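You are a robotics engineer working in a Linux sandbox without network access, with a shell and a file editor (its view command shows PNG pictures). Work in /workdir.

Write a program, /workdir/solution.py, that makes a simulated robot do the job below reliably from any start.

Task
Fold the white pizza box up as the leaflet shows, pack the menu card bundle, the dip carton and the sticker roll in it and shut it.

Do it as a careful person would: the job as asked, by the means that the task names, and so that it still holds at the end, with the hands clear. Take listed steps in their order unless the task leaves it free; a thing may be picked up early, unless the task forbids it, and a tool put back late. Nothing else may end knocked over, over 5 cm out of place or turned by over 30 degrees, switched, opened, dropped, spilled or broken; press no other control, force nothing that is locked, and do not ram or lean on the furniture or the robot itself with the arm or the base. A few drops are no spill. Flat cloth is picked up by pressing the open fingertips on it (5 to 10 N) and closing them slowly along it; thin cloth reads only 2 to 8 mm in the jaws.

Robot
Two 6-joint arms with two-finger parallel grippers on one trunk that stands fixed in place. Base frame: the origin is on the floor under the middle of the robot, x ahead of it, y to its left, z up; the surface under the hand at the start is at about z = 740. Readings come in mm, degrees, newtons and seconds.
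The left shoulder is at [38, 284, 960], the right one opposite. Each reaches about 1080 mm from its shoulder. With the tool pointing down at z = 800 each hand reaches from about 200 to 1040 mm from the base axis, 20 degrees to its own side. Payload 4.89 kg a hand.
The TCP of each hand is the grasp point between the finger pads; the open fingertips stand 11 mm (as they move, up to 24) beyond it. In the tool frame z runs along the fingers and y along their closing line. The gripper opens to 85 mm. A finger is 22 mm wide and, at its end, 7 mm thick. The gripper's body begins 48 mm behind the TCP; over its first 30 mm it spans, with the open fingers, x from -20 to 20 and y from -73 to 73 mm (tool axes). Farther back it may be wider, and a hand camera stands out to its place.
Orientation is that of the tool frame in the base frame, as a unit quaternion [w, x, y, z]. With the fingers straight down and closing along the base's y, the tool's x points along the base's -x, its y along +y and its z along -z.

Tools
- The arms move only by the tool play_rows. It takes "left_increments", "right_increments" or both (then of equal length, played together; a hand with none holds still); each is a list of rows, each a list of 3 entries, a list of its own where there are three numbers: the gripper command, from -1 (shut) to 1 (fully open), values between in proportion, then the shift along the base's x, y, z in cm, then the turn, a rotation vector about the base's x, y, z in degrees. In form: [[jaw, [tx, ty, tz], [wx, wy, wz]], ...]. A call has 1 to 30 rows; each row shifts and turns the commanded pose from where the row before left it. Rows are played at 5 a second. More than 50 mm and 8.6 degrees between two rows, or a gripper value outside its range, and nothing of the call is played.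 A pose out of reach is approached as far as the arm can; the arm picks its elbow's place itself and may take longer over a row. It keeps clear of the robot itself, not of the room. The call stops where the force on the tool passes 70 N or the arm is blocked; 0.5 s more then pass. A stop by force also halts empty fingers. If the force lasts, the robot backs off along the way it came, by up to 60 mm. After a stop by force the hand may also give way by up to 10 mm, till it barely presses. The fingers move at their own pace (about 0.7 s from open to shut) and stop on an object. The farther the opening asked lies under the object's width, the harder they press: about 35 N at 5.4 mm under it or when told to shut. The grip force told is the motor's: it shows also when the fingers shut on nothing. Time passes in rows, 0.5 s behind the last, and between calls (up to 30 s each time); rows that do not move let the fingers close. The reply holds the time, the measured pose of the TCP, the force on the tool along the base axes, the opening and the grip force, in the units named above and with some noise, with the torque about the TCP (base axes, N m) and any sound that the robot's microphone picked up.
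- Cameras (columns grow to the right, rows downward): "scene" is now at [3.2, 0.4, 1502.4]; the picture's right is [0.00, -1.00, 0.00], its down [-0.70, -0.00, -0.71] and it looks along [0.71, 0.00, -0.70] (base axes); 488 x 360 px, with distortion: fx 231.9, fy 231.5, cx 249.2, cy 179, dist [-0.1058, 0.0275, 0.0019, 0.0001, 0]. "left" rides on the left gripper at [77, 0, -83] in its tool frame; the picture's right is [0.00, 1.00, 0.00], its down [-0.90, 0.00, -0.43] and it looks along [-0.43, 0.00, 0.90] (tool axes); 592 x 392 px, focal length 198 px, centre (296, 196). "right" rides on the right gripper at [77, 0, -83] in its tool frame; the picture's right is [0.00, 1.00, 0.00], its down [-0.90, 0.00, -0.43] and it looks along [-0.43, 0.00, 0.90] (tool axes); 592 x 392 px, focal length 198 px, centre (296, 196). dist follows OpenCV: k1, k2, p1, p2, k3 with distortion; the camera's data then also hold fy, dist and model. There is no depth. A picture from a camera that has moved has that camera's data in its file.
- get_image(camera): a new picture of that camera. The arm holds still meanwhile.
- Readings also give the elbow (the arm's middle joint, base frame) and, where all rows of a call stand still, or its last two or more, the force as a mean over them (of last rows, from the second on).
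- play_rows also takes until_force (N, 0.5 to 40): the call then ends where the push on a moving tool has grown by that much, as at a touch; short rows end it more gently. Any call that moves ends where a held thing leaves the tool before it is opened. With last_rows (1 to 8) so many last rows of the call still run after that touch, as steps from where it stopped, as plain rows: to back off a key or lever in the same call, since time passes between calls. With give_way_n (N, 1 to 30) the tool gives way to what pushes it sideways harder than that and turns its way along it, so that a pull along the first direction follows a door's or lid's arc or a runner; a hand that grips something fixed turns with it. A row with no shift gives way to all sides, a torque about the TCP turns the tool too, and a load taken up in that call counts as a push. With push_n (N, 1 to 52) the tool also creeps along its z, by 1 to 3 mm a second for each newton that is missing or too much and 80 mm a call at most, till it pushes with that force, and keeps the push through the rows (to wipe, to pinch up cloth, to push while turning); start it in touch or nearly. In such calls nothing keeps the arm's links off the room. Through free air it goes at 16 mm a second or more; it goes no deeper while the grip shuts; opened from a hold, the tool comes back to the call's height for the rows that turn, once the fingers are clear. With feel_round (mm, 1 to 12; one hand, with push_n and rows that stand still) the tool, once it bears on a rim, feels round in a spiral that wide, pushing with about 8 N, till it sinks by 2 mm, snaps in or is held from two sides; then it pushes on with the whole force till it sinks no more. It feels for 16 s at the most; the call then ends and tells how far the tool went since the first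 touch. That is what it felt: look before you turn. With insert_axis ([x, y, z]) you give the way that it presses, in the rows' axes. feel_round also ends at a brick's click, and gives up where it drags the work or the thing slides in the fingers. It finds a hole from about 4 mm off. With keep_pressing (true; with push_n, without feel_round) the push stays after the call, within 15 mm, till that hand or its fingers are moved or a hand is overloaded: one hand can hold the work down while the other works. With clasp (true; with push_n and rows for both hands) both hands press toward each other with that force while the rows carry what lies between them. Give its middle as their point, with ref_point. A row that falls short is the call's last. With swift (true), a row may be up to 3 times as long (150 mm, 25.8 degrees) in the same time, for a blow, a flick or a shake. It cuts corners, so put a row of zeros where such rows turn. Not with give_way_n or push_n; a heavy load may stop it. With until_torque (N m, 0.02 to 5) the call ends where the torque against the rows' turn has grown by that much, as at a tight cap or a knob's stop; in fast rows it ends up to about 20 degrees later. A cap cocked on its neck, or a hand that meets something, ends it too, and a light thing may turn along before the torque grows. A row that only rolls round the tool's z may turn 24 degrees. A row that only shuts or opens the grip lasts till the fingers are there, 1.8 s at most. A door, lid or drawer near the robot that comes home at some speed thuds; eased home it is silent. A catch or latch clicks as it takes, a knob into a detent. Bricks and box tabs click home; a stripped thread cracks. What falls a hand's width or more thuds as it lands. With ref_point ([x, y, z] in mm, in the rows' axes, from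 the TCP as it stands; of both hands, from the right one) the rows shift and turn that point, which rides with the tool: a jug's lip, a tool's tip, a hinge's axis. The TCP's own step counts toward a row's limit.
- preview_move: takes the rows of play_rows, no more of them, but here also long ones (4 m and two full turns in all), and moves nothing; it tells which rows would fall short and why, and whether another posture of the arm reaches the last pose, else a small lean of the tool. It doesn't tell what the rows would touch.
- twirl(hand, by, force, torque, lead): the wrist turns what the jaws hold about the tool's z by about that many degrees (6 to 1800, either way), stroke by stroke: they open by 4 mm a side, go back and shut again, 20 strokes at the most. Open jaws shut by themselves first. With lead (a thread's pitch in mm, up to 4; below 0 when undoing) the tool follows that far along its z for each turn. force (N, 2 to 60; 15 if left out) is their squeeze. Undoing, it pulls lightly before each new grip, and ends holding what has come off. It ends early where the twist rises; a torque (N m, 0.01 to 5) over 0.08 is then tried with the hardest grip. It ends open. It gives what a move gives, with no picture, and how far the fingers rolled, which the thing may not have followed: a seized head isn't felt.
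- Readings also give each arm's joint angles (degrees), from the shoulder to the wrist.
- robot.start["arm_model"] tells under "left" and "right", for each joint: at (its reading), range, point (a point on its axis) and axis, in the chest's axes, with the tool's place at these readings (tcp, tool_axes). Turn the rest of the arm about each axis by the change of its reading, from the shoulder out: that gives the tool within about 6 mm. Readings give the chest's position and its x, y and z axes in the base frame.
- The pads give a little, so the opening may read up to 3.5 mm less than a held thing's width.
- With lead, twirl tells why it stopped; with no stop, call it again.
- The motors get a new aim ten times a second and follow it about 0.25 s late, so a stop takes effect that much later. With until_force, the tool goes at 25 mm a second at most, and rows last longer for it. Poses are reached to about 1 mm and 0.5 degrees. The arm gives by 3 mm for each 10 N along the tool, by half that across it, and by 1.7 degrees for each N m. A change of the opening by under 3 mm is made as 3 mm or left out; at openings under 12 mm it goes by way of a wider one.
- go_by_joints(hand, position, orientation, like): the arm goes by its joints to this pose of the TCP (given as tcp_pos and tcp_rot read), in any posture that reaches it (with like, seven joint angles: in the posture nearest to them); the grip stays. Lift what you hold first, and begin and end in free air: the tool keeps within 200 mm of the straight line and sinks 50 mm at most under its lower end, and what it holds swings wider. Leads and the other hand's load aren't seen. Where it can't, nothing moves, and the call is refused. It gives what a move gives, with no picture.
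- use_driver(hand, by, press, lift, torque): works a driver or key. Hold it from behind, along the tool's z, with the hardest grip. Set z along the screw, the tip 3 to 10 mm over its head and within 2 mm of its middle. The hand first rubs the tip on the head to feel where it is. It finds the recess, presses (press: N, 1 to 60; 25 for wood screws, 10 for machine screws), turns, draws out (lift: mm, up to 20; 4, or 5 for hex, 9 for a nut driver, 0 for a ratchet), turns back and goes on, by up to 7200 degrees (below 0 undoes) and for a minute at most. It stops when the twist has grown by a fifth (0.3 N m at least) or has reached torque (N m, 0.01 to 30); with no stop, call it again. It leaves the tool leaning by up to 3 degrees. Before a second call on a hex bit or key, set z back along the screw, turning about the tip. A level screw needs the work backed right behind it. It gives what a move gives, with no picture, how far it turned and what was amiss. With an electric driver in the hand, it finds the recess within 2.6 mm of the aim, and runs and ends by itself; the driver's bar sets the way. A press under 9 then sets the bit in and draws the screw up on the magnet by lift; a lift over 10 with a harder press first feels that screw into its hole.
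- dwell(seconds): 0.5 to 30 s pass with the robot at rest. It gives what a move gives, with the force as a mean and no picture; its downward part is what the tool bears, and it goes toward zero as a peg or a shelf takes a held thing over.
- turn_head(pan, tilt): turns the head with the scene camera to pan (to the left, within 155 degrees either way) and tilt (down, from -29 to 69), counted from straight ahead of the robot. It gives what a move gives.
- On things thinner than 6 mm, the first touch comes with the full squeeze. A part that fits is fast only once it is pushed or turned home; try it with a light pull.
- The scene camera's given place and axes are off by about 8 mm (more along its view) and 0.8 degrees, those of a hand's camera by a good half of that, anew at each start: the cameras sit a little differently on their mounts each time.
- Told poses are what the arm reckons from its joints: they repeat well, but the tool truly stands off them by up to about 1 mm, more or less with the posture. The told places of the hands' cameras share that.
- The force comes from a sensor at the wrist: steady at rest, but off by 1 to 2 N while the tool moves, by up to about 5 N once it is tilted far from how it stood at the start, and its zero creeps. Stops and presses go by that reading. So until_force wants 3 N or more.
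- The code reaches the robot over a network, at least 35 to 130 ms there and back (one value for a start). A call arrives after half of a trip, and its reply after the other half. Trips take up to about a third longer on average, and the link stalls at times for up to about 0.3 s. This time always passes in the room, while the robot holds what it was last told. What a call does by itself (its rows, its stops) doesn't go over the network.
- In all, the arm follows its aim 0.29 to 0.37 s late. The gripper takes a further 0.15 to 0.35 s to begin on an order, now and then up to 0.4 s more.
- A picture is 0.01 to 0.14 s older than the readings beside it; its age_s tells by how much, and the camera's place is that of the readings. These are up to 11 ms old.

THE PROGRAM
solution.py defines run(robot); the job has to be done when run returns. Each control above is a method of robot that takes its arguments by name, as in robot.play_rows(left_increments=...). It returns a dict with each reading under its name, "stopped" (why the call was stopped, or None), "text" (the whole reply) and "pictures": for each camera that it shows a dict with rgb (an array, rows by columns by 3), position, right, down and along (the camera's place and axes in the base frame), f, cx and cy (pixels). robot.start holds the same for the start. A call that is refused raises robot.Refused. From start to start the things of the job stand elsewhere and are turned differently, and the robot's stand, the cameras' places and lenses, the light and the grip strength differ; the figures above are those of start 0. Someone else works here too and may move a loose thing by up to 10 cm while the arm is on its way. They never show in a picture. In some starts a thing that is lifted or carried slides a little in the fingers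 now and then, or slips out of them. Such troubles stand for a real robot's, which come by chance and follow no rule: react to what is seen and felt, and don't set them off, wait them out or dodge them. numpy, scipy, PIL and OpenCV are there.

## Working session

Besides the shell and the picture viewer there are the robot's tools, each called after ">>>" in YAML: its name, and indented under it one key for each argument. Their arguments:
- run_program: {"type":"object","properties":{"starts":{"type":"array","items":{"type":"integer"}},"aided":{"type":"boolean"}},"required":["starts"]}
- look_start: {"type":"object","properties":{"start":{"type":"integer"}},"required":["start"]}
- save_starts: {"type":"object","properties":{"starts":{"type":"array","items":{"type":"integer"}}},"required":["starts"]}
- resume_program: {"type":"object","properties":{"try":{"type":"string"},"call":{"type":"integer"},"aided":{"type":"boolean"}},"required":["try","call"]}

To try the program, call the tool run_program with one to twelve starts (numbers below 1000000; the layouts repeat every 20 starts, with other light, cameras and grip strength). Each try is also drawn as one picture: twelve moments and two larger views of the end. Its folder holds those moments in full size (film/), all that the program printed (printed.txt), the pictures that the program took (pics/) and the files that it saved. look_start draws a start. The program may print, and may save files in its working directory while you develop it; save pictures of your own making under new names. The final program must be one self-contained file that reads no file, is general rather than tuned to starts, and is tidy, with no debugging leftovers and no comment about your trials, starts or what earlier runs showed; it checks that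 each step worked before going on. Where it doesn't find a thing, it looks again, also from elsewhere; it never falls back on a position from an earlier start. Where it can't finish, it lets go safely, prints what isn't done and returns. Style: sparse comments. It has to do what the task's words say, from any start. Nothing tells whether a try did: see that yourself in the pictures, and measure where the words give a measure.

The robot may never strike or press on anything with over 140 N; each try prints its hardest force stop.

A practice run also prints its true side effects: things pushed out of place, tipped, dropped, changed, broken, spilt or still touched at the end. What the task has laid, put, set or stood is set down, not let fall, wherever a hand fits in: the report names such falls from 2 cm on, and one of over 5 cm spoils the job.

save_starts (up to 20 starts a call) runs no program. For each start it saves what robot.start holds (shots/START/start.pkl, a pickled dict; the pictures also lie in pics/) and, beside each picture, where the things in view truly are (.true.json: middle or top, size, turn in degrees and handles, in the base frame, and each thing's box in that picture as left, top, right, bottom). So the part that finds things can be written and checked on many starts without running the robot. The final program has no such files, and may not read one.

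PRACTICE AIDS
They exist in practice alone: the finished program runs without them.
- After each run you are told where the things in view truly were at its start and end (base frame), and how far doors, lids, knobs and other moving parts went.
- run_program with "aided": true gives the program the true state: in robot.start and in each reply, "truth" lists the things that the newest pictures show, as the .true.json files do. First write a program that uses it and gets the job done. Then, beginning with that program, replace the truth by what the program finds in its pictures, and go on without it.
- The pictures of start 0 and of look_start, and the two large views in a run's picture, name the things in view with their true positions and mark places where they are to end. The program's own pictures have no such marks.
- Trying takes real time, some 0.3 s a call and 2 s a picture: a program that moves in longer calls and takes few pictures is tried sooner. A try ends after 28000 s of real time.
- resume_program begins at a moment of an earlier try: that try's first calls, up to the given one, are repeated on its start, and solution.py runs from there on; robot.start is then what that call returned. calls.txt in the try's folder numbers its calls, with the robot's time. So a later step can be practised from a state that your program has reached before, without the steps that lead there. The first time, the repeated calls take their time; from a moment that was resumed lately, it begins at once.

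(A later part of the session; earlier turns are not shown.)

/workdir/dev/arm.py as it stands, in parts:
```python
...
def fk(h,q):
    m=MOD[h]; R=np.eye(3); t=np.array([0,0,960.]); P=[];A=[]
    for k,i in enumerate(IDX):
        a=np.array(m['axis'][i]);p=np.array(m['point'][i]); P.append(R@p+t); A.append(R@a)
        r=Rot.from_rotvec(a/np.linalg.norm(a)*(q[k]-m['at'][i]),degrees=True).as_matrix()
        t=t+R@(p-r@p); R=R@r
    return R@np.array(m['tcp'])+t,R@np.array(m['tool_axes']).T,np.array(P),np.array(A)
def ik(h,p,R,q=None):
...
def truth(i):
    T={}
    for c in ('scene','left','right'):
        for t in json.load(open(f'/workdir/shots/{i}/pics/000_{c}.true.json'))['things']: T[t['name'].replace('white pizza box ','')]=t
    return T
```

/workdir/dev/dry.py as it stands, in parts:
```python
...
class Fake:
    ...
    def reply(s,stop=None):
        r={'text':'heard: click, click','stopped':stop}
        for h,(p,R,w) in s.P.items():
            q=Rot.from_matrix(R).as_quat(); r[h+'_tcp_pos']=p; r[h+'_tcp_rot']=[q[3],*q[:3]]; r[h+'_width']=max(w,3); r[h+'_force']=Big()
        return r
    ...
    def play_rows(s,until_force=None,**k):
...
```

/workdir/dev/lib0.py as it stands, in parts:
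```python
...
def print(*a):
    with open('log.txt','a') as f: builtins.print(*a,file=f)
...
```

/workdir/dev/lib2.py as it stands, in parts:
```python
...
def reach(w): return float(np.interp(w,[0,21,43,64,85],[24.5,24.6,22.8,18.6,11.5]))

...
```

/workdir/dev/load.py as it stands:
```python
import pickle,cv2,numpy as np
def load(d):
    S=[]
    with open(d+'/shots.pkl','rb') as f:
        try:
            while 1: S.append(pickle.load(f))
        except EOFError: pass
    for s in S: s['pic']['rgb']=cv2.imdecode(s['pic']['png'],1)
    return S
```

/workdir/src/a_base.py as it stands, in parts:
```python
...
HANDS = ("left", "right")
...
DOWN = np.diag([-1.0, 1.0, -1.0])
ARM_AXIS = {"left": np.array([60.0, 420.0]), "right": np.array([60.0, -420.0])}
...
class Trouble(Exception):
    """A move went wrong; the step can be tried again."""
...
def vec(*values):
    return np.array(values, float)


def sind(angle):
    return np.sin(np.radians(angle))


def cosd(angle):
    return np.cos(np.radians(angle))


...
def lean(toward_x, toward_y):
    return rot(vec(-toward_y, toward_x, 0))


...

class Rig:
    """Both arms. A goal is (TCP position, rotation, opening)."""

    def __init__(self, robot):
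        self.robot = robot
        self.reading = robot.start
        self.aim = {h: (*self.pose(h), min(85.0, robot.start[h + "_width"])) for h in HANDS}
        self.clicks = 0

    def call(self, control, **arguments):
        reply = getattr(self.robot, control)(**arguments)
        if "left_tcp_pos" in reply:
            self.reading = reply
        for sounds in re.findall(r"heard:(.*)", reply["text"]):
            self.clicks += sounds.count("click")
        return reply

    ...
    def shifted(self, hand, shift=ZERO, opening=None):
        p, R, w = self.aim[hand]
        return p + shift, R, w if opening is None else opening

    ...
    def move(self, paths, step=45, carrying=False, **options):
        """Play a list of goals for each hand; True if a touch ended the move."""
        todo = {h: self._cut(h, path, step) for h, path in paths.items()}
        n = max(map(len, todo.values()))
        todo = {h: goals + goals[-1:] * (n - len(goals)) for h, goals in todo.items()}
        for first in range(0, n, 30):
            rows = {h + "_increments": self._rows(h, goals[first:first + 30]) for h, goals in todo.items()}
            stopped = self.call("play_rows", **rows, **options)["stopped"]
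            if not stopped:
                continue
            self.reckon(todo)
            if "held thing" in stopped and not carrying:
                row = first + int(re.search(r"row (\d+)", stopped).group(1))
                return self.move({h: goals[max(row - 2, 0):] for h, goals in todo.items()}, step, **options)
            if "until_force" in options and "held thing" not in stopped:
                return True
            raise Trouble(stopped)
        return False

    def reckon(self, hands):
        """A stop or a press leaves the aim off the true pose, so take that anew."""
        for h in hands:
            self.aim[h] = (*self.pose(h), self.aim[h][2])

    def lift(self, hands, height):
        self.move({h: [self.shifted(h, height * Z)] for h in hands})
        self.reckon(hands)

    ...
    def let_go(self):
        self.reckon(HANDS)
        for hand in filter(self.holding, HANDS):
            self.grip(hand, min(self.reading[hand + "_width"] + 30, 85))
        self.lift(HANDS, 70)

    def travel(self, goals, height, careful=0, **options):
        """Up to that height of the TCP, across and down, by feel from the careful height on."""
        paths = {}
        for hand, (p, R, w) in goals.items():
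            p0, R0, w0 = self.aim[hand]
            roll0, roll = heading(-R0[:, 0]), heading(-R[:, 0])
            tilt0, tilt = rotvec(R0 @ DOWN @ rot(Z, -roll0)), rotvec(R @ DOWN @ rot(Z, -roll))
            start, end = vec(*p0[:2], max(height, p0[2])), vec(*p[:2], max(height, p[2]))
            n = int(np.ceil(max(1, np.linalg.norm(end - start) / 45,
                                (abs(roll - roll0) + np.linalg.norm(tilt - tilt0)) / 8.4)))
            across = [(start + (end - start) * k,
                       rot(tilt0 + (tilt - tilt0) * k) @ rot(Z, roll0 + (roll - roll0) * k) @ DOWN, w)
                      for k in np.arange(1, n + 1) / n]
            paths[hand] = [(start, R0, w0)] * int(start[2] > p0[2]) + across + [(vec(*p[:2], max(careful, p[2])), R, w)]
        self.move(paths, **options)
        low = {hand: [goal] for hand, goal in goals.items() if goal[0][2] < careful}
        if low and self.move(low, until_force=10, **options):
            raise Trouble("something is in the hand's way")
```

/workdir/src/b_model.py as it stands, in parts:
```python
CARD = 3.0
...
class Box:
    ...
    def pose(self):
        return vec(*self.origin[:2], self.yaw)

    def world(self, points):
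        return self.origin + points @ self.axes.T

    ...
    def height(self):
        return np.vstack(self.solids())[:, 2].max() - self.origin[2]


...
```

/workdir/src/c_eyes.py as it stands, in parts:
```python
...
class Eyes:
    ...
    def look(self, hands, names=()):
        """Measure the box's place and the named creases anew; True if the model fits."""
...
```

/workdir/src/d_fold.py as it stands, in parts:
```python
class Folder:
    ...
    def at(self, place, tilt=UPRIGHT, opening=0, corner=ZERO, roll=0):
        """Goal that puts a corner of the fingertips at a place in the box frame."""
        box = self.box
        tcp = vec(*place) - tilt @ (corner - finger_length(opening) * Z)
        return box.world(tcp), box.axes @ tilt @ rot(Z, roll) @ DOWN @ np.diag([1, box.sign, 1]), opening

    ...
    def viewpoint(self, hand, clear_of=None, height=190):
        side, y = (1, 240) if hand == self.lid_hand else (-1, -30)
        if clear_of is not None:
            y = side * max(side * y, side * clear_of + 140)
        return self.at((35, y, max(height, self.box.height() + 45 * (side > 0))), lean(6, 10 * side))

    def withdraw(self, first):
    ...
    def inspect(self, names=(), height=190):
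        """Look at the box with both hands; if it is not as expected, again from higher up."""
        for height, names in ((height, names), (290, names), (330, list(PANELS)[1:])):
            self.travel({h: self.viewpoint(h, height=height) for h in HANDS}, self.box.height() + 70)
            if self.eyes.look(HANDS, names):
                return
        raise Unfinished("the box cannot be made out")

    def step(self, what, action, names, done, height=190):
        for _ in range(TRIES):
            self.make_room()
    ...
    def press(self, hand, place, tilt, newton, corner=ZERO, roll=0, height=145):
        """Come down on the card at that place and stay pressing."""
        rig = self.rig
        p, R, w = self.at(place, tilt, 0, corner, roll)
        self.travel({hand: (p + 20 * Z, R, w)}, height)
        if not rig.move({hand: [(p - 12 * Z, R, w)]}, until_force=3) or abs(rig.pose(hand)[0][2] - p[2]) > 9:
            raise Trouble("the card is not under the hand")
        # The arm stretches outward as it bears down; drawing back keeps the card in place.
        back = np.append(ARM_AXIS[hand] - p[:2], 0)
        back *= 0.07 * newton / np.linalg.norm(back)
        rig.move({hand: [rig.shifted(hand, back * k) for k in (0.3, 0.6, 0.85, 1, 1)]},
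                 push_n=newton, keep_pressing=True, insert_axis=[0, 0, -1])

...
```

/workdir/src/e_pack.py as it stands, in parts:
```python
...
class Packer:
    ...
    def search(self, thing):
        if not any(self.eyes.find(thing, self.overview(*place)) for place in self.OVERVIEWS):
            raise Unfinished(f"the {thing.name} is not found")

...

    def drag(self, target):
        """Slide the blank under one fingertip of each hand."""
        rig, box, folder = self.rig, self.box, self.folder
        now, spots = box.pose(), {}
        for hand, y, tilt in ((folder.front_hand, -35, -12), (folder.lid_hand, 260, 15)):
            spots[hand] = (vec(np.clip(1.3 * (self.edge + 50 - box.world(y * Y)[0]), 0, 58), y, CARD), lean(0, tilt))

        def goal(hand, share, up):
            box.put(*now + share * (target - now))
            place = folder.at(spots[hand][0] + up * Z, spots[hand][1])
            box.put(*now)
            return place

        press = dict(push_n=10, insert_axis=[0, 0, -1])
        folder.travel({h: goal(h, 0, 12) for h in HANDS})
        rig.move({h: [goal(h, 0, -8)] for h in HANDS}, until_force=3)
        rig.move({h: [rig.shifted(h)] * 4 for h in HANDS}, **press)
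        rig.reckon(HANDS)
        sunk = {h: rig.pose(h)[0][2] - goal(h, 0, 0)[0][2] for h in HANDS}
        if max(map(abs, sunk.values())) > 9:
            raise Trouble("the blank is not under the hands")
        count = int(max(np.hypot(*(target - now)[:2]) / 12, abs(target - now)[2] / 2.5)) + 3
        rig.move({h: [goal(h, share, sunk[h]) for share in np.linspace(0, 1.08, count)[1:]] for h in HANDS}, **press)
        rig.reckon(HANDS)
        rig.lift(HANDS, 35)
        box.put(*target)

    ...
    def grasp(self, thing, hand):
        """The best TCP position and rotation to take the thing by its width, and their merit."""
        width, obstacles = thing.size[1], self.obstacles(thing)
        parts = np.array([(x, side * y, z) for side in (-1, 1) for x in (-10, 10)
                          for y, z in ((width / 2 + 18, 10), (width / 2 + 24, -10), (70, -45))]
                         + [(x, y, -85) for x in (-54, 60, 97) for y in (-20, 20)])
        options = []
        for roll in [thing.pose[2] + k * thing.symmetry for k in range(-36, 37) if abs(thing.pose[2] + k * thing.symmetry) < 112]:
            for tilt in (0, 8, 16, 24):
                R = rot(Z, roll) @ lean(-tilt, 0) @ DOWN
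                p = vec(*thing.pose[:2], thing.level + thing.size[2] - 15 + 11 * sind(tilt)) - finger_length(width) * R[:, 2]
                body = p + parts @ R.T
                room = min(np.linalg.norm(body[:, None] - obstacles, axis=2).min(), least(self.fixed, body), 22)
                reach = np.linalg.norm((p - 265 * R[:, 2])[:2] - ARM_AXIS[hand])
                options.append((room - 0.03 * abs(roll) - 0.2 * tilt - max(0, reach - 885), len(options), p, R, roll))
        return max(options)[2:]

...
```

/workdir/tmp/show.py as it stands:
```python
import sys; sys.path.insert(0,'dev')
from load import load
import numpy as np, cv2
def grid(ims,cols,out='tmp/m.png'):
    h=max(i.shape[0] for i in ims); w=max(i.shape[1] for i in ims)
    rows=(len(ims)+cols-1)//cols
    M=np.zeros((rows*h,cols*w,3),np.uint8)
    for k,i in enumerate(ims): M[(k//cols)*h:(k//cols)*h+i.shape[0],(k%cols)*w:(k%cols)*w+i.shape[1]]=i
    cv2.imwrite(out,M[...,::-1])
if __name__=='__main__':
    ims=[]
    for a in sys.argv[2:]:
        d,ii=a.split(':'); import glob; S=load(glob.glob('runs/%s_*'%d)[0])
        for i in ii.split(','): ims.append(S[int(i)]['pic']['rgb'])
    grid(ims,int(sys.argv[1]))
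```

View /workdir/runs/057_start17/film.png

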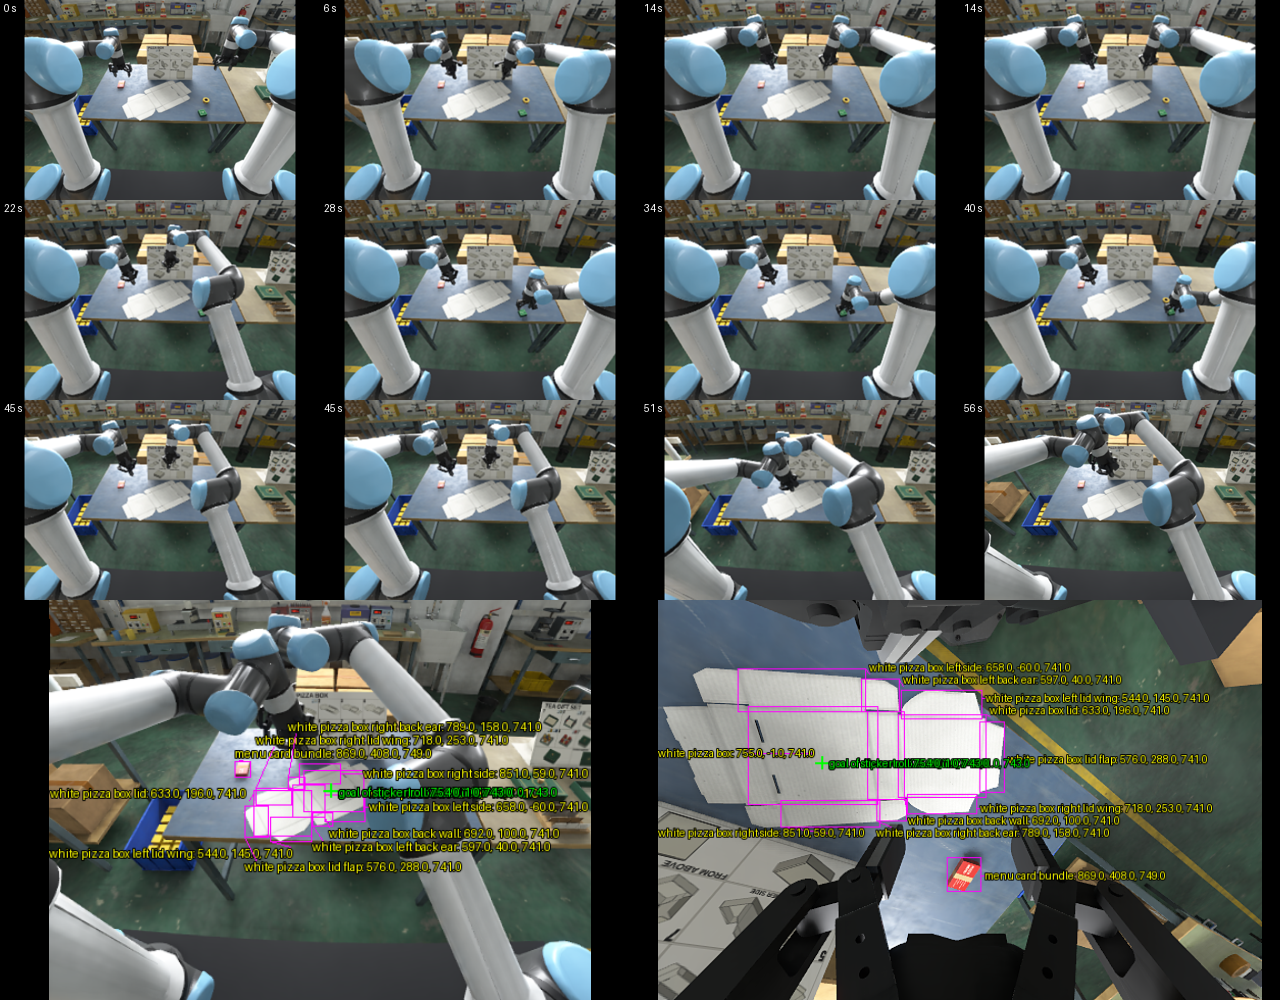

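```bash
cd /workdir && cat > tmp/lay.py <<'E'
import sys; sys.path.insert(0,'/workdir/dev')
from arm import *
for i in range(20):
    T=truth(i)
    print(i,*['%s %s %.0f'%(n.split()[0][:4],np.round(t.get('centre',t.get('top'))[:2]).astype(int).tolist(),t.get('yaw',0)) for n,t in T.items() if 'now' not in t])
E
python tmp/lay.py; cat dev/off.py | head -60; tail -30 runs/057_start17/calls.txt | cut -c1-200
```

```text
0 whit [698, -120] -13 menu [751, 433] -164 insi [699, -118] -13 dip [906, -384] -28 stic [688, -443] 106
1 whit [662, -16] -21 menu [778, 455] 146 insi [663, -14] -21 dip [669, -277] 20 stic [807, -380] 124
2 whit [749, -28] -4 menu [824, 450] 126 insi [750, -26] -4 dip [813, -311] -75 stic [660, -333] -5
3 whit [557, 7] 0 menu [640, 438] -67 insi [557, 8] 0 dip [514, -328] -14 stic [740, -170] 114 leaf [879, 122] -92
4 whit [727, 13] 12 menu [746, 489] 18 insi [726, 15] 12 dip [809, -241] -173 stic [1022, -136] -53
5 whit [638, 94] -161 menu [711, 379] 111 insi [638, 92] -161 dip [633, -351] -51 stic [832, -350] 135
6 whit [673, -14] -161 menu [745, 375] 165 insi [673, -16] -161 dip [649, -398] 41 stic [528, -243] 63
7 whit [731, -64] -11 menu [671, 412] -67 insi [732, -62] -11 dip [558, -317] -60 stic [731, -372] -7
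8 whit [773, -269] 33 menu [690, 278] 90 insi [772, -268] 33 dip [726, -578] 171 stic [587, -523] -121
9 whit [697, 189] -179 menu [703, 498] 13 insi [697, 187] -179 dip [840, -356] 120 stic [635, -256] 156
10 whit [618, -12] -8 menu [730, 594] -133 insi [618, -10] -8 dip [531, -264] 2 stic [729, -266] -100
11 whit [567, 61] 179 menu [634, 335] -88 insi [567, 60] 179 dip [514, -485] 146 stic [572, -377] 109
12 whit [601, -23] -12 menu [505, 354] 180 insi [602, -21] -12 dip [616, -413] -56 stic [899, -134] -9
13 whit [727, 92] -40 menu [598, 462] -25 insi [728, 93] -40 dip [823, -273] 24 stic [723, -301] 39
14 whit [694, -136] -14 menu [772, 344] 154 insi [695, -135] -14 dip [796, -378] 11 stic [580, -400] -23
15 whit [656, -19] 27 menu [652, 433] 76 insi [655, -18] 27 dip [910, -225] 168 stic [682, -403] -89
16 whit [656, 1] 2 menu [650, 486] 155 insi [656, 3] 2 dip [657, -266] 23 stic [626, -421] 28
17 whit [755, -1] 32 menu [869, 408] 5 insi [754, 1] 32 dip [563, -262] -76 stic [688, -315] -57
18 whit [598, -92] 42 menu [545, 314] 125 insi [597, -91] 42 dip [685, -463] 65 stic [511, -364] -77 leaf [913, 34] -84
19 whit [692, 15] 1 menu [715, 449] -2 insi [691, 17] 1 dip [840, -181] -39 stic [697, -394] -62
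import sys,time,glob; sys.path[:0]=['dev','tmp']
from load import load
from show import grid
for f in ('a_base','b_model','c_eyes'): exec(open(f'src/{f}.py').read())
np.set_printoptions(precision=1,suppress=True,linewidth=200)
def L(n): return load(glob.glob('runs/%s_*'%n if len(str(n))==3 else 'runs/'+n)[0])
class FakeRig:
    def use(s,*shots): s.shots={x['hand']:x for x in shots}; s.cur=shots[0]
    def call(s,c,camera): s.cur=s.shots[camera]; return {'pictures':{camera:s.cur['pic']}}
    def pose(s,h): return s.cur['poses'][h][:2]
def tang(shot,sign):
    a,b=('near','far')[::sign]
    return {n.replace('left',a).replace('right',b).replace('lid wing','wing').replace('lid flap','flap'):t['now'] for n,t in shot['truth'].items() if 'now' in t}
def V(eyes,*shots):
    out=[]
    for s in shots: eyes.rig.use(s); out+=eyes.views([s['hand']])
    return out
def draw(view,box):
    im=view.rgb.astype(np.uint8).copy(); im[~view.clear]//=2
    for n,(_,o) in PANELS.items():
        cv2.polylines(im,[np.int32(16*view.project(box.folded(n,o)))],True,(255,0,0),1,cv2.LINE_AA,4)
    return im
def perr(box,s):
    d=box.pose()-s['pose']; d[2]=wrap(d[2]); return d
def calibrated(S,idx=range(2,8),verbose=True):
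    eyes=Eyes(FakeRig()); t=time.time()
    vs=V(eyes,S[0],S[1]); ok=eyes.find_blank(vs)
    if verbose: print('found',ok,perr(eyes.box,S[0]),time.time()-t)
    vs+=V(eyes,*[S[i] for i in idx])
    q=eyes.polish(vs,reaches=(14,10,6,3,3),calibrate=True)
    if verbose: print('calib %.2f'%q,perr(eyes.box,S[0]),*eyes.mounts.values(),time.time()-t)
    return eyes,vs
def setup(S,i,n=1):
    """eyes with true box at shot i, and the views i..i+n-1"""
    eyes=Eyes(FakeRig())
    for s in S[:i+n]: eyes.mounts[s['hand']][:]=s['mount']
    s=S[i+n-1]; eyes.box=Box(*s['pose']); eyes.box.angles.update(tang(s,eyes.box.sign))
    return eyes,V(eyes,*S[i:i+n])
16 22.2 s play_rows
17 22.2 s get_image
18 22.3 s get_image
19 23.9 s play_rows
20 26.5 s play_rows
21 26.6 s get_image
22 28.0 s play_rows
23 31.6 s play_rows
24 33.6 s play_rows
25 35.3 s play_rows
26 36.3 s play_rows
27 38.0 s play_rows
28 40.0 s play_rows
29 41.1 s play_rows
30 43.8 s play_rows
31 43.8 s get_image
32 43.9 s get_image
33 45.3 s play_rows
34 45.4 s get_image
35 45.5 s get_image
36 46.5 s play_rows
37 46.6 s get_image
38 46.7 s get_image
39 48.8 s play_rows
40 48.9 s get_image
41 49.0 s get_image
42 51.1 s play_rows
43 53.5 s play_rows
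44 54.7 s play_rows
45 55.7 s play_rows
```

```bash
cd /workdir && cat dev/res.py | head -50; cat > solution.py <<'E'
def run(robot):
    print(robot.start['right_tcp_pos'])
    r=robot.play_rows(right_increments=[[-1,[0,0,4.2],[0,0,0]]]*4+[[-1,[-4,0,0],[0,0,0]]]*5, left_increments=[[-1,[-1,0,0],[0,0,0]]]*9)
    print(robot.start['left_tcp_pos'],r['stopped'],r['text'])
    r=robot.play_rows(right_increments=[[-1,[-4,0,0],[0,0,0]]])
    print(r['stopped'],r['right_tcp_pos'],r['left_tcp_pos'])
    r=robot.preview_move(right_increments=[[-1,[40,0,0],[0,0,0]]])
    print({k:v for k,v in r.items() if k!='pictures'})
E
```

```text
#!/usr/bin/env python
"""dev/res.py TRY TIME 'body' : builds a solution.py that resumes at the look before TIME; prints the call number"""
import sys,subprocess,re; sys.path.insert(0,'/workdir/dev')
from load import load
d,t,body=sys.argv[1],float(sys.argv[2]),sys.argv[3]
S=load('/workdir/runs/'+d)
M={s['hand']:s['mount'].round(2).tolist() for s in S}
last=[s for s in S if s['t']<=t+1][-1]
T={n:x for n,x in last['truth'].items()}
edge=re.search(r'edge ([\d.]+)',open('/workdir/runs/'+d+'/log.txt').read()).group(1)
open('/workdir/dev/_res.py','w').write(f'''
def run(robot):
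    rig=Rig(robot); P=Packer(rig); eyes=P.eyes
    for h,m in {M}.items(): eyes.mounts[h][:]=m
    TRUE.update({T})
    for h in HANDS: rig.call('get_image',camera=h)
    for h in HANDS: rig.aim[h]=(*rig.pose(h),0)
    box=eyes.box=P.box=Box(*true_pose()); box.angles.update(true_angles(box.sign))
    for t in P.things: t.pose=vec(*TRUE[t.name]['centre'][:2],TRUE[t.name]['yaw']); t.level=box.support(t.pose)
    P.edge={edge}; P.fixed=distances(GRID[...,0]>1200); F=P.folder=Folder(rig,eyes,P.make_room); P.target=box.pose()
    eyes.look(HANDS); sign=box.sign
    try:
        {body}
    except Unfinished: pass
''')
subprocess.run(['dev/build',*sys.argv[4:],'dev/_res.py'],cwd='/workdir')
L=open('/workdir/runs/'+d+'/calls.txt').read().split('\n')
print([l[:70] for l in L if 'get_image' in l and abs(float(l.split()[1])-last['t'])<1][-2:])
```

>>> resume_program:
  try: "057_start17"
  call: 32
  aided: true

```text
start 17: the program ran to its end; ended at 46 s after 3 calls; force stops 0; side effects: none; picture: runs/058_start17/film.png
truly, at the start (base frame, mm): white pizza box middle [755.0, -1.0, 741.0], turned 32.0 degrees; menu card bundle middle [869.0, 408.0, 749.0], turned 5.0 degrees; white pizza box inside top [754.0, 1.0, 743.0], turned 32.0 degrees; dip carton middle [563.0, -262.0, 752.0], turned -76.0 degrees; sticker roll middle [688.0, -315.0, 751.0], turned -57.0 degrees; white pizza box right lid wing middle [718.0, 253.0, 741.0], turned to 0.0 degrees (shut 90.0, open 0.0); white pizza box lid flap middle [576.0, 288.0, 741.0], turned to 0.0 degrees (shut 90.0, open 0.0); white pizza box lid middle [633.0, 196.0, 741.0], turned to 0.0 degrees (shut 90.0, open 0.0); white pizza box right back ear middle [789.0, 158.0, 741.0], turned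 to 0.0 degrees (shut 90.0, open 0.0); white pizza box back wall middle [692.0, 100.0, 741.0], turned to -0.0 degrees (shut 90.0, open 0.0); white pizza box left lid wing middle [544.0, 145.0, 741.0], turned to 0.0 degrees (shut 90.0, open 0.0); white pizza box left front ear middle [720.0, -160.0, 741.0], turned to -0.0 degrees (shut 90.0, open 0.0); white pizza box left back ear middle [597.0, 40.0, 741.0], turned to 0.0 degrees (shut 90.0, open 0.0); white pizza box right side middle [851.0, 59.0, 741.0], turned to 0.0 degrees (shut 90.0, open 0.0); white pizza box inner wall middle [848.0, -152.0, 741.0], turned to -0.0 degrees (shut 90.0, open 0.0); white pizza box wall top middle [832.0, -127.0, 741.0], turned to -0.0 degrees (shut 90.0, open 0.0)
truly, at the end (base frame, mm): white pizza box middle [755.0, -1.0, 741.0], turned 32.0 degrees; menu card bundle middle [869.0, 408.0, 749.0], turned 5.0 degrees; white pizza box inside top [754.0, 1.0, 743.0], turned 32.0 degrees; dip carton middle [575.0, -325.0, 752.0], turned -76.0 degrees; sticker roll middle [688.0, -315.0, 751.0], turned -57.0 degrees; white pizza box lid middle [633.0, 196.0, 741.0], turned to 0.0 degrees (shut 90.0, open 0.0); white pizza box right lid wing middle [718.0, 253.0, 741.0], turned to 0.0 degrees (shut 90.0, open 0.0); white pizza box lid flap middle [576.0, 288.0, 741.0], turned to 0.0 degrees (shut 90.0, open 0.0); white pizza box left lid wing middle [544.0, 145.0, 741.0], turned to 0.0 degrees (shut 90.0, open 0.0); white pizza box back wall middle [692.0, 100.0, 741.0], turned to -0.0 degrees (shut 90.0, open 0.0); white pizza box right back ear middle [789.0, 158.0, 741.0], turned to 0.0 degrees (shut 90.0, open 0.0); white pizza box front wall middle [817.0, -102.0, 741.0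], turned to -0.0 degrees (shut 90.0, open 0.0); white pizza box right side middle [851.0, 59.0, 741.0], turned to 0.0 degrees (shut 90.0, open 0.0); white pizza box left side middle [658.0, -60.0, 741.0], turned to 0.0 degrees (shut 90.0, open 0.0); white pizza box wall top middle [832.0, -127.0, 741.0], turned to -0.0 degrees (shut 90.0, open 0.0); white pizza box right front ear middle [912.0, -41.0, 741.0], turned to -0.0 degrees (shut 90.0, open 0.0)
truly, parts that move: white pizza box right lid wing turns from 90 (shut) to 0 (open) degrees: 0 at the start, 0 to 0 on the way, 0 at the end; white pizza box lid flap turns from 90 (shut) to 0 (open) degrees: 0 at the start, 0 to 0 on the way, 0 at the end; white pizza box lid turns from 90 (shut) to 0 (open) degrees: 0 at the start, 0 to 0 on the way, 0 at the end; white pizza box right back ear turns from 90 (shut) to 0 (open) degrees: 0 at the start, 0 to 0 on the way, 0 at the end; white pizza box back wall turns from 90 (shut) to 0 (open) degrees: -0 at the start, -0 to -0 on the way, -0 at the end; white pizza box left lid wing turns from 90 (shut) to 0 (open) degrees: 0 at the start, 0 to 0 on the way, 0 at the end; white pizza box left front ear turns from 90 (shut) to 0 (open) degrees: -0 at the start, -0 to -0 on the way, -0 at the end; white pizza box left back ear turns from 90 (shut) to 0 (open) degrees: 0 at the start, 0 to 0 on the way, 0 at the end
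52.0], 'size': [50.0, 50.0, 24.0], 'yaw': -76.0, 'tilt': 0, 'foot_top_z': [740.0, 764.0]}, {'name': 'sticker roll', 'centre': [688.0, -315.0, 751.0], 'size': [52.0, 52.0, 22.0], 'yaw': -57.0, 'tilt': 0, 'foot_top_z': [740.0, 762.0]}, {'name': 'white pizza box lid', 'centre': [633.0, 196.0, 741.0], 'moves': 'turns', 'axis': [0.85, 0.53, 0.0], 'pivot': [678.0, 122.0, 741.0], 'now': 0.0, 'shut_open': [90.0, 0.0]}, {'name': 'white pizza box right lid wing', 'centre': [718.0, 253.0, 741.0], 'handles': [[726.0, 272.0, 741.0]], 'moves': 'turns', 'axis': [0.53, -0.85, 0.0], 'pivot': [703.0, 239.0, 741.0], 'now': 0.0, 'shut_open': [90.0, 0.0]}, {'name': 'white pizza box lid flap', 'centre': [576.0, 288.0, 741.0], 'handles': [[568.0, 301.0, 741.0]], 'moves': 'turns', 'axis': [0.85, 0.53, 0.0], 'pivot': [587.0, 269.0, 741.0], 'now': 0.0, 'shut_open': [90.0, 0.0]}, {'name': 'white pizza box left lid wing', 'centre': [544.0, 145.0, 741.0], 'handles': [[523.0, 147.0, 741.0]], 'moves': 'turns', 'axis': [-0.53, 0.85, 0.0], 'pivot': [563.0, 153.0, 741.0], 'now': 0.0, 'shut_open': [90.0, 0.0]}, {'name': 'white pizza box back wall', 'centre': [692.0, 100.0, 741.0], 'moves': 'turns', 'axis': [0.85, 0.53, 0.0], 'pivot': [706.0, 77.0, 741.0], 'now': -0.0, 'shut_open': [90.0, 0.0]}, {'name': 'white pizza box right back ear', 'centre': [789.0, 158.0, 741.0], 'handles': [[773.0, 176.0, 741.0]], 'moves': 'turns', 'axis': [0.85, 0.53, 0.0], 'pivot': [805.0, 134.0, 741.0], 'now': 0.0, 'shut_open': [90.0, 0.0]}, {'name': 'white pizza box front wall', 'centre': [817.0, -102.0, 741.0], 'moves': 'turns', 'axis': [-0.85, -0.53, 0.0], 'pivot': [803.0, -79.0, 741.0], 'now': -0.0, 'shut_open': [90.0, 0.0]}, {'name': 'white pizza box right side', 'centre': [851.0, 59.0, 741.0], 'moves': 'turns', 'axis': [0.53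, -0.85, 0.0], 'pivot': [828.0, 45.0, 741.0], 'now': 0.0, 'shut_open': [90.0, 0.0]}, {'name': 'white pizza box left side', 'centre': [658.0, -60.0, 741.0], 'moves': 'turns', 'axis': [-0.53, 0.85, 0.0], 'pivot': [681.0, -46.0, 741.0], 'now': 0.0, 'shut_open': [90.0, 0.0]}, {'name': 'white pizza box wall top', 'centre': [832.0, -127.0, 741.0], 'moves': 'turns', 'axis': [-0.85, -0.53, 0.0], 'pivot': [831.0, -124.0, 741.0], 'now': -0.0, 'shut_open': [90.0, 0.0]}, {'name': 'white pizza box right front ear', 'centre': [912.0, -41.0, 741.0], 'handles': [[921.0, -63.0, 741.0]], 'moves': 'turns', 'axis': [-0.85, -0.53, 0.0], 'pivot': [898.0, -16.0, 741.0], 'now': -0.0, 'shut_open': [90.0, 0.0]}]}
```

```bash
cd /workdir && cut -c1-330 runs/058_start17/printed.txt | grep -v -E "elbow|torque|chest|joint angles|finger_force|width" | head -30; python - <<'E'
import pickle,numpy as np
np.set_printoptions(precision=2,suppress=True)
S=pickle.load(open('/workdir/shots/16/start.pkl','rb'))
for k,v in S['arm_model']['left'].items(): print(k,np.array(v).round(2).tolist())
E
```

```text
[805.5, -9.0, 953.5]
[658.1, 228.3, 953.9] None t: 44.8
left_tcp_pos: [648.4, 227.5, 953.7]
left_tcp_rot: [-0.026, -0.276, 0.956, -0.099]
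left_force: [0.7, 1.4, -1.0]
right_tcp_pos: [805.0, -9.2, 985.6]
right_tcp_rot: [-0.072, -0.274, 0.956, 0.071]
right_force: [0.2, 0.6, 0.2]
right hand out of reach, approached as far as the arm can: row 1 (row 1: joint 3 at its end (1 is at the shoulder); short by 10.0 mm and 0.0 degrees)
left joints allow a turn about the tool's z of: [200.0, -140.0]
right joints allow a turn about the tool's z of: [190.0, -160.0]
head pan, tilt: [1.3, 47.0]
None [764.6, -9.7, 985.9] [648.4, 227.3, 953.6]
{'stopped': None, 'text': 'right hand would fall short: row 1 (row 1: joint 3 at its end (1 is at the shoulder); short by 359.0 mm and 0.0 degrees; no clear posture reaches the last pose from here)', 'right hand would fall short': 'row 1 (row 1: joint 3 at its end (1 is at the shoulder); short by 359.0 mm and 0.0 degrees; no cle
at [9.96, 6.86, 0.0, 93.55, 100.42, 89.96, 9.95]
range [[-170.0, 170.0], [-95.0, 112.0], [0.0, 0.0], [2.0, 164.0], [-66.0, 273.0], [-170.0, 170.0], [-175.0, 175.0]]
point [[60.0, 420.0, 0.0], [36.1, 284.1, 0.0], [36.1, 284.1, 0.0], [108.8, 404.3, 422.0], [488.5, 337.7, 351.1], [466.6, 212.6, 351.1], [565.1, 195.2, 251.1]]
axis [[0.0, 0.0, -1.0], [0.17, 0.98, 0.0], [0.0, 0.0, 0.0], [0.17, 0.98, 0.0], [-0.17, -0.98, 0.0], [0.98, -0.17, 0.0], [-0.0, 0.0, 1.0]]Traceback (most recent call last):
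  File "<stdin>", line 4, in <module>
numpy._core._exceptions._UFuncOutputCastingError: Cannot cast ufunc 'multiply' output from dtype('float64') to dtype('bool') with casting rule 'same_kind'
```

```bash
cd /workdir && grep -l "out of reach" runs/05*/log.txt; cat > tmp/reach.py <<'E'
import sys; sys.path.insert(0,'/workdir/dev')
from arm import *
exec(open('src/a_base.py').read())
p,R,P,A=fk('left',[MOD['left']['at'][i] for i in IDX]); print('wrist len',(p-P[4])@R[:,2], np.linalg.norm(P[2]-P[1]),np.linalg.norm(P[3]-P[2]))
def over(hand,p,R,L=817):
    wrist=p-265*R[:,2]
    return np.linalg.norm(wrist[:2]-ARM_AXIS[hand])-np.hypot(100+np.sqrt(max(L**2-(wrist[2]-960)**2,0)),134)
R=Rot.from_quat([-0.274,0.956,0.071,-0.072]).as_matrix(); print('case',over('right',vec(805,-9.2,985.6),R))
rng=np.random.default_rng(0)
for tilt in (0,10,25,45):
  out=[]
  for k in range(14):
    h=HANDS[k%2]; a=rng.uniform(-50,20)*(1 if h=='left' else -1); d=vec(cosd(a),sind(a),0); z=rng.uniform(765,1100); b=rng.uniform(0,360)
    R=lean(tilt*cosd(b),tilt*sind(b))@DOWN; lo,hi=550,1200; q=None
    for _ in range(10):
        m=(lo+hi)/2; p=vec(*ARM_AXIS[h],z)+m*d; q1,e=ik(h,p,R,q)
        if e<0.5: lo=m;q=q1
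        else: hi=m
    out.append(round(over(h,vec(*ARM_AXIS[h],z)+lo*d,R)))
  print(tilt,out)
print({truth(i)['white pizza box']['centre'][2] for i in range(40)})
E
python tmp/reach.py
```

```text
runs/057_start13/log.txt
runs/057_start17/log.txt
wrist len 242.02385 444.7666017137528 391.96231961758775
case 4.654394071822253
0 [5, 11, 10, 11, 2, 11, 6, 9, 6, 9, 6, 7, 11, 8]
10 [4, 3, 7, 5, 0, 5, 4, 4, 15, 6, 15, 5, 7, 6]
25 [9, 1, -9, -10, -10, 7, 5, -4, 10, -6, -1, -8, -4, 5]
45 [-18, -29, -2, -13, -37, -20, -34, -19, -9, -1, 0, -1, -9, -7]
{741.0}
```

```bash
cd /workdir && python - <<'E'
import re
def sub(f,a,b):
    s=open(f).read(); assert s.count(a)==1,(f,a,s.count(a)); open(f,'w').write(s.replace(a,b))
A='src/a_base.py'
sub(A,'''class Rig:
''','''def overreach(hand, p, R):
    """How much farther out this pose lies than the arm reaches with ease."""
    wrist = p - 242 * R[:, 2]
    limit = np.hypot(100 + np.sqrt(max(805 ** 2 - (wrist[2] - 960) ** 2, 0)), 134)
    return np.linalg.norm(wrist[:2] - ARM_AXIS[hand]) - limit


def inward(hand, p):
    way = np.append(ARM_AXIS[hand] - p[:2], 0)
    return way / np.linalg.norm(way)


def in_reach(hand, goal):
    p, R, w = goal
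    return p + inward(hand, p) * max(0, overreach(hand, p, R)), R, w


class Rig:
''')
sub(A,'''            stopped = self.call("play_rows", **rows, **options)["stopped"]
            if not stopped:
                continue
            self.reckon(todo)
            if "held thing" in stopped and not carrying:
                row = first + int(re.search(r"row (\\d+)", stopped).group(1))
                return self.move({h: goals[max(row - 2, 0):] for h, goals in todo.items()}, step, **options)
            if "until_force" in options and "held thing" not in stopped:
                return True
            raise Trouble(stopped)
        return False
''','''            reply = self.call("play_rows", **rows, **options)
            stopped = reply["stopped"]
            # A row that falls short ends the call as well, but is not told as a stop.
            short = re.search(r"out of reach.*?row (\\d+).*?short by ([\\d.]+)", reply["text"])
            if not (stopped or short):
                continue
            self.reckon(todo)
            if not stopped:
                if float(short[2]) > 12 or "meet" in short[0]:
                    raise Trouble("the arm does not get there")
                played = first + int(short[1])
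            elif "held thing" in stopped and not carrying:
                played = max(first + int(re.search(r"row (\\d+)", stopped)[1]) - 2, 0)
            elif "until_force" in options and "held thing" not in stopped:
                return True
            else:
                raise Trouble(stopped)
            return played < n and self.move({h: goals[played:] for h, goals in todo.items()}, step, carrying, **options)
        return False
''')
sub(A,'''        self.move({h: [self.shifted(h, height * Z)] for h in hands})
''','''        self.move({h: [in_reach(h, self.shifted(h, height * Z))] for h in hands})
''')
sub(A,'''            paths[hand] = [(start, R0, w0)] * int(start[2] > p0[2]) + across + [(vec(*p[:2], max(careful, p[2])), R, w)]
''','''            above = [in_reach(hand, goal) for goal in [(start, R0, w0)] * int(start[2] > p0[2]) + across]
            paths[hand] = above + [(vec(*p[:2], max(careful, p[2])), R, w)]
''')
D='src/d_fold.py'
sub(D,'''        return self.at((35, y, max(height, self.box.height() + 45 * (side > 0))), lean(6, 10 * side))
''','''        return in_reach(hand, self.at((35, y, max(height, self.box.height() + 45 * (side > 0))), lean(6, 10 * side)))
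''')
sub(D,'''        back = np.append(ARM_AXIS[hand] - p[:2], 0)
        back *= 0.07 * newton / np.linalg.norm(back)
''','''        back = 0.07 * newton * inward(hand, p)
''')
sub(D,'''            self.travel({h: self.viewpoint(h, height=height) for h in HANDS}, self.box.height() + 70)
            if self.eyes.look(HANDS, names):
''','''            try:
                self.travel({h: self.viewpoint(h, height=height) for h in HANDS}, self.box.height() + 70)
            except Trouble:
                self.rig.let_go()
                continue
            if self.eyes.look(HANDS, names):
''')
E='src/e_pack.py'
sub(E,'''                reach = np.linalg.norm((p - 265 * R[:, 2])[:2] - ARM_AXIS[hand])
                options.append((room - 0.03 * abs(roll) - 0.2 * tilt - max(0, reach - 885), len(options), p, R, roll))
''','''                strain = max(0, overreach(hand, p + 70 * Z, R) + 5)
                options.append((room - 0.03 * abs(roll) - 0.2 * tilt - strain, len(options), p, R, roll))
''')
E
grep -n "def overview" -A4 src/e_pack.py
```

```text
34:    def overview(self, x, y, height=360, middle=0, roll=0, tilt=0):
35-        self.rig.travel({hand: (vec(x, middle + side * y, TABLE + height), lean(0, side * tilt) @ rot(Z, side * roll) @ DOWN, 0)
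36-                         for hand, side in zip(HANDS, (1, -1))}, TABLE + height)
37-        return self.eyes.views(HANDS)
38-
```

```bash
cd /workdir && python - <<'E'
def sub(f,a,b):
    s=open(f).read(); assert s.count(a)==1,(f,a,s.count(a)); open(f,'w').write(s.replace(a,b))
E='src/e_pack.py'
sub(E,'''        now, spots = box.pose(), {}
        for hand, y, tilt in ((folder.front_hand, -35, -12), (folder.lid_hand, 260, 15)):
            spots[hand] = (vec(np.clip(1.3 * (self.edge + 50 - box.world(y * Y)[0]), 0, 58), y, CARD), lean(0, tilt))
''','''        now = box.pose()
        spots = {folder.front_hand: self.drag_spot(folder.front_hand, -35, -12),
                 folder.lid_hand: self.drag_spot(folder.lid_hand, 260, 15)}
''')
sub(E,'''    def drag(self, target):
''','''    def drag_spot(self, hand, y, tilt):
        """A place on the blank that the table bears, and a lean with which the hand reaches it."""
        borne = np.clip(1.3 * (self.edge + 50 - self.box.world(y * Y)[0]), 0, 58)
        for x, back in ((borne, 0), (borne - 55, 0), (borne - 55, 12), (borne - 55, 26)):
            spot = vec(x, y, CARD), lean(-back, tilt)
            if overreach(hand, *self.folder.at(spot[0] + 70 * Z, spot[1])[:2]) < -5:
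                break
        return spot

    def drag(self, target):
''')
E
dev/build -
```

```text
1295 solution.py
```

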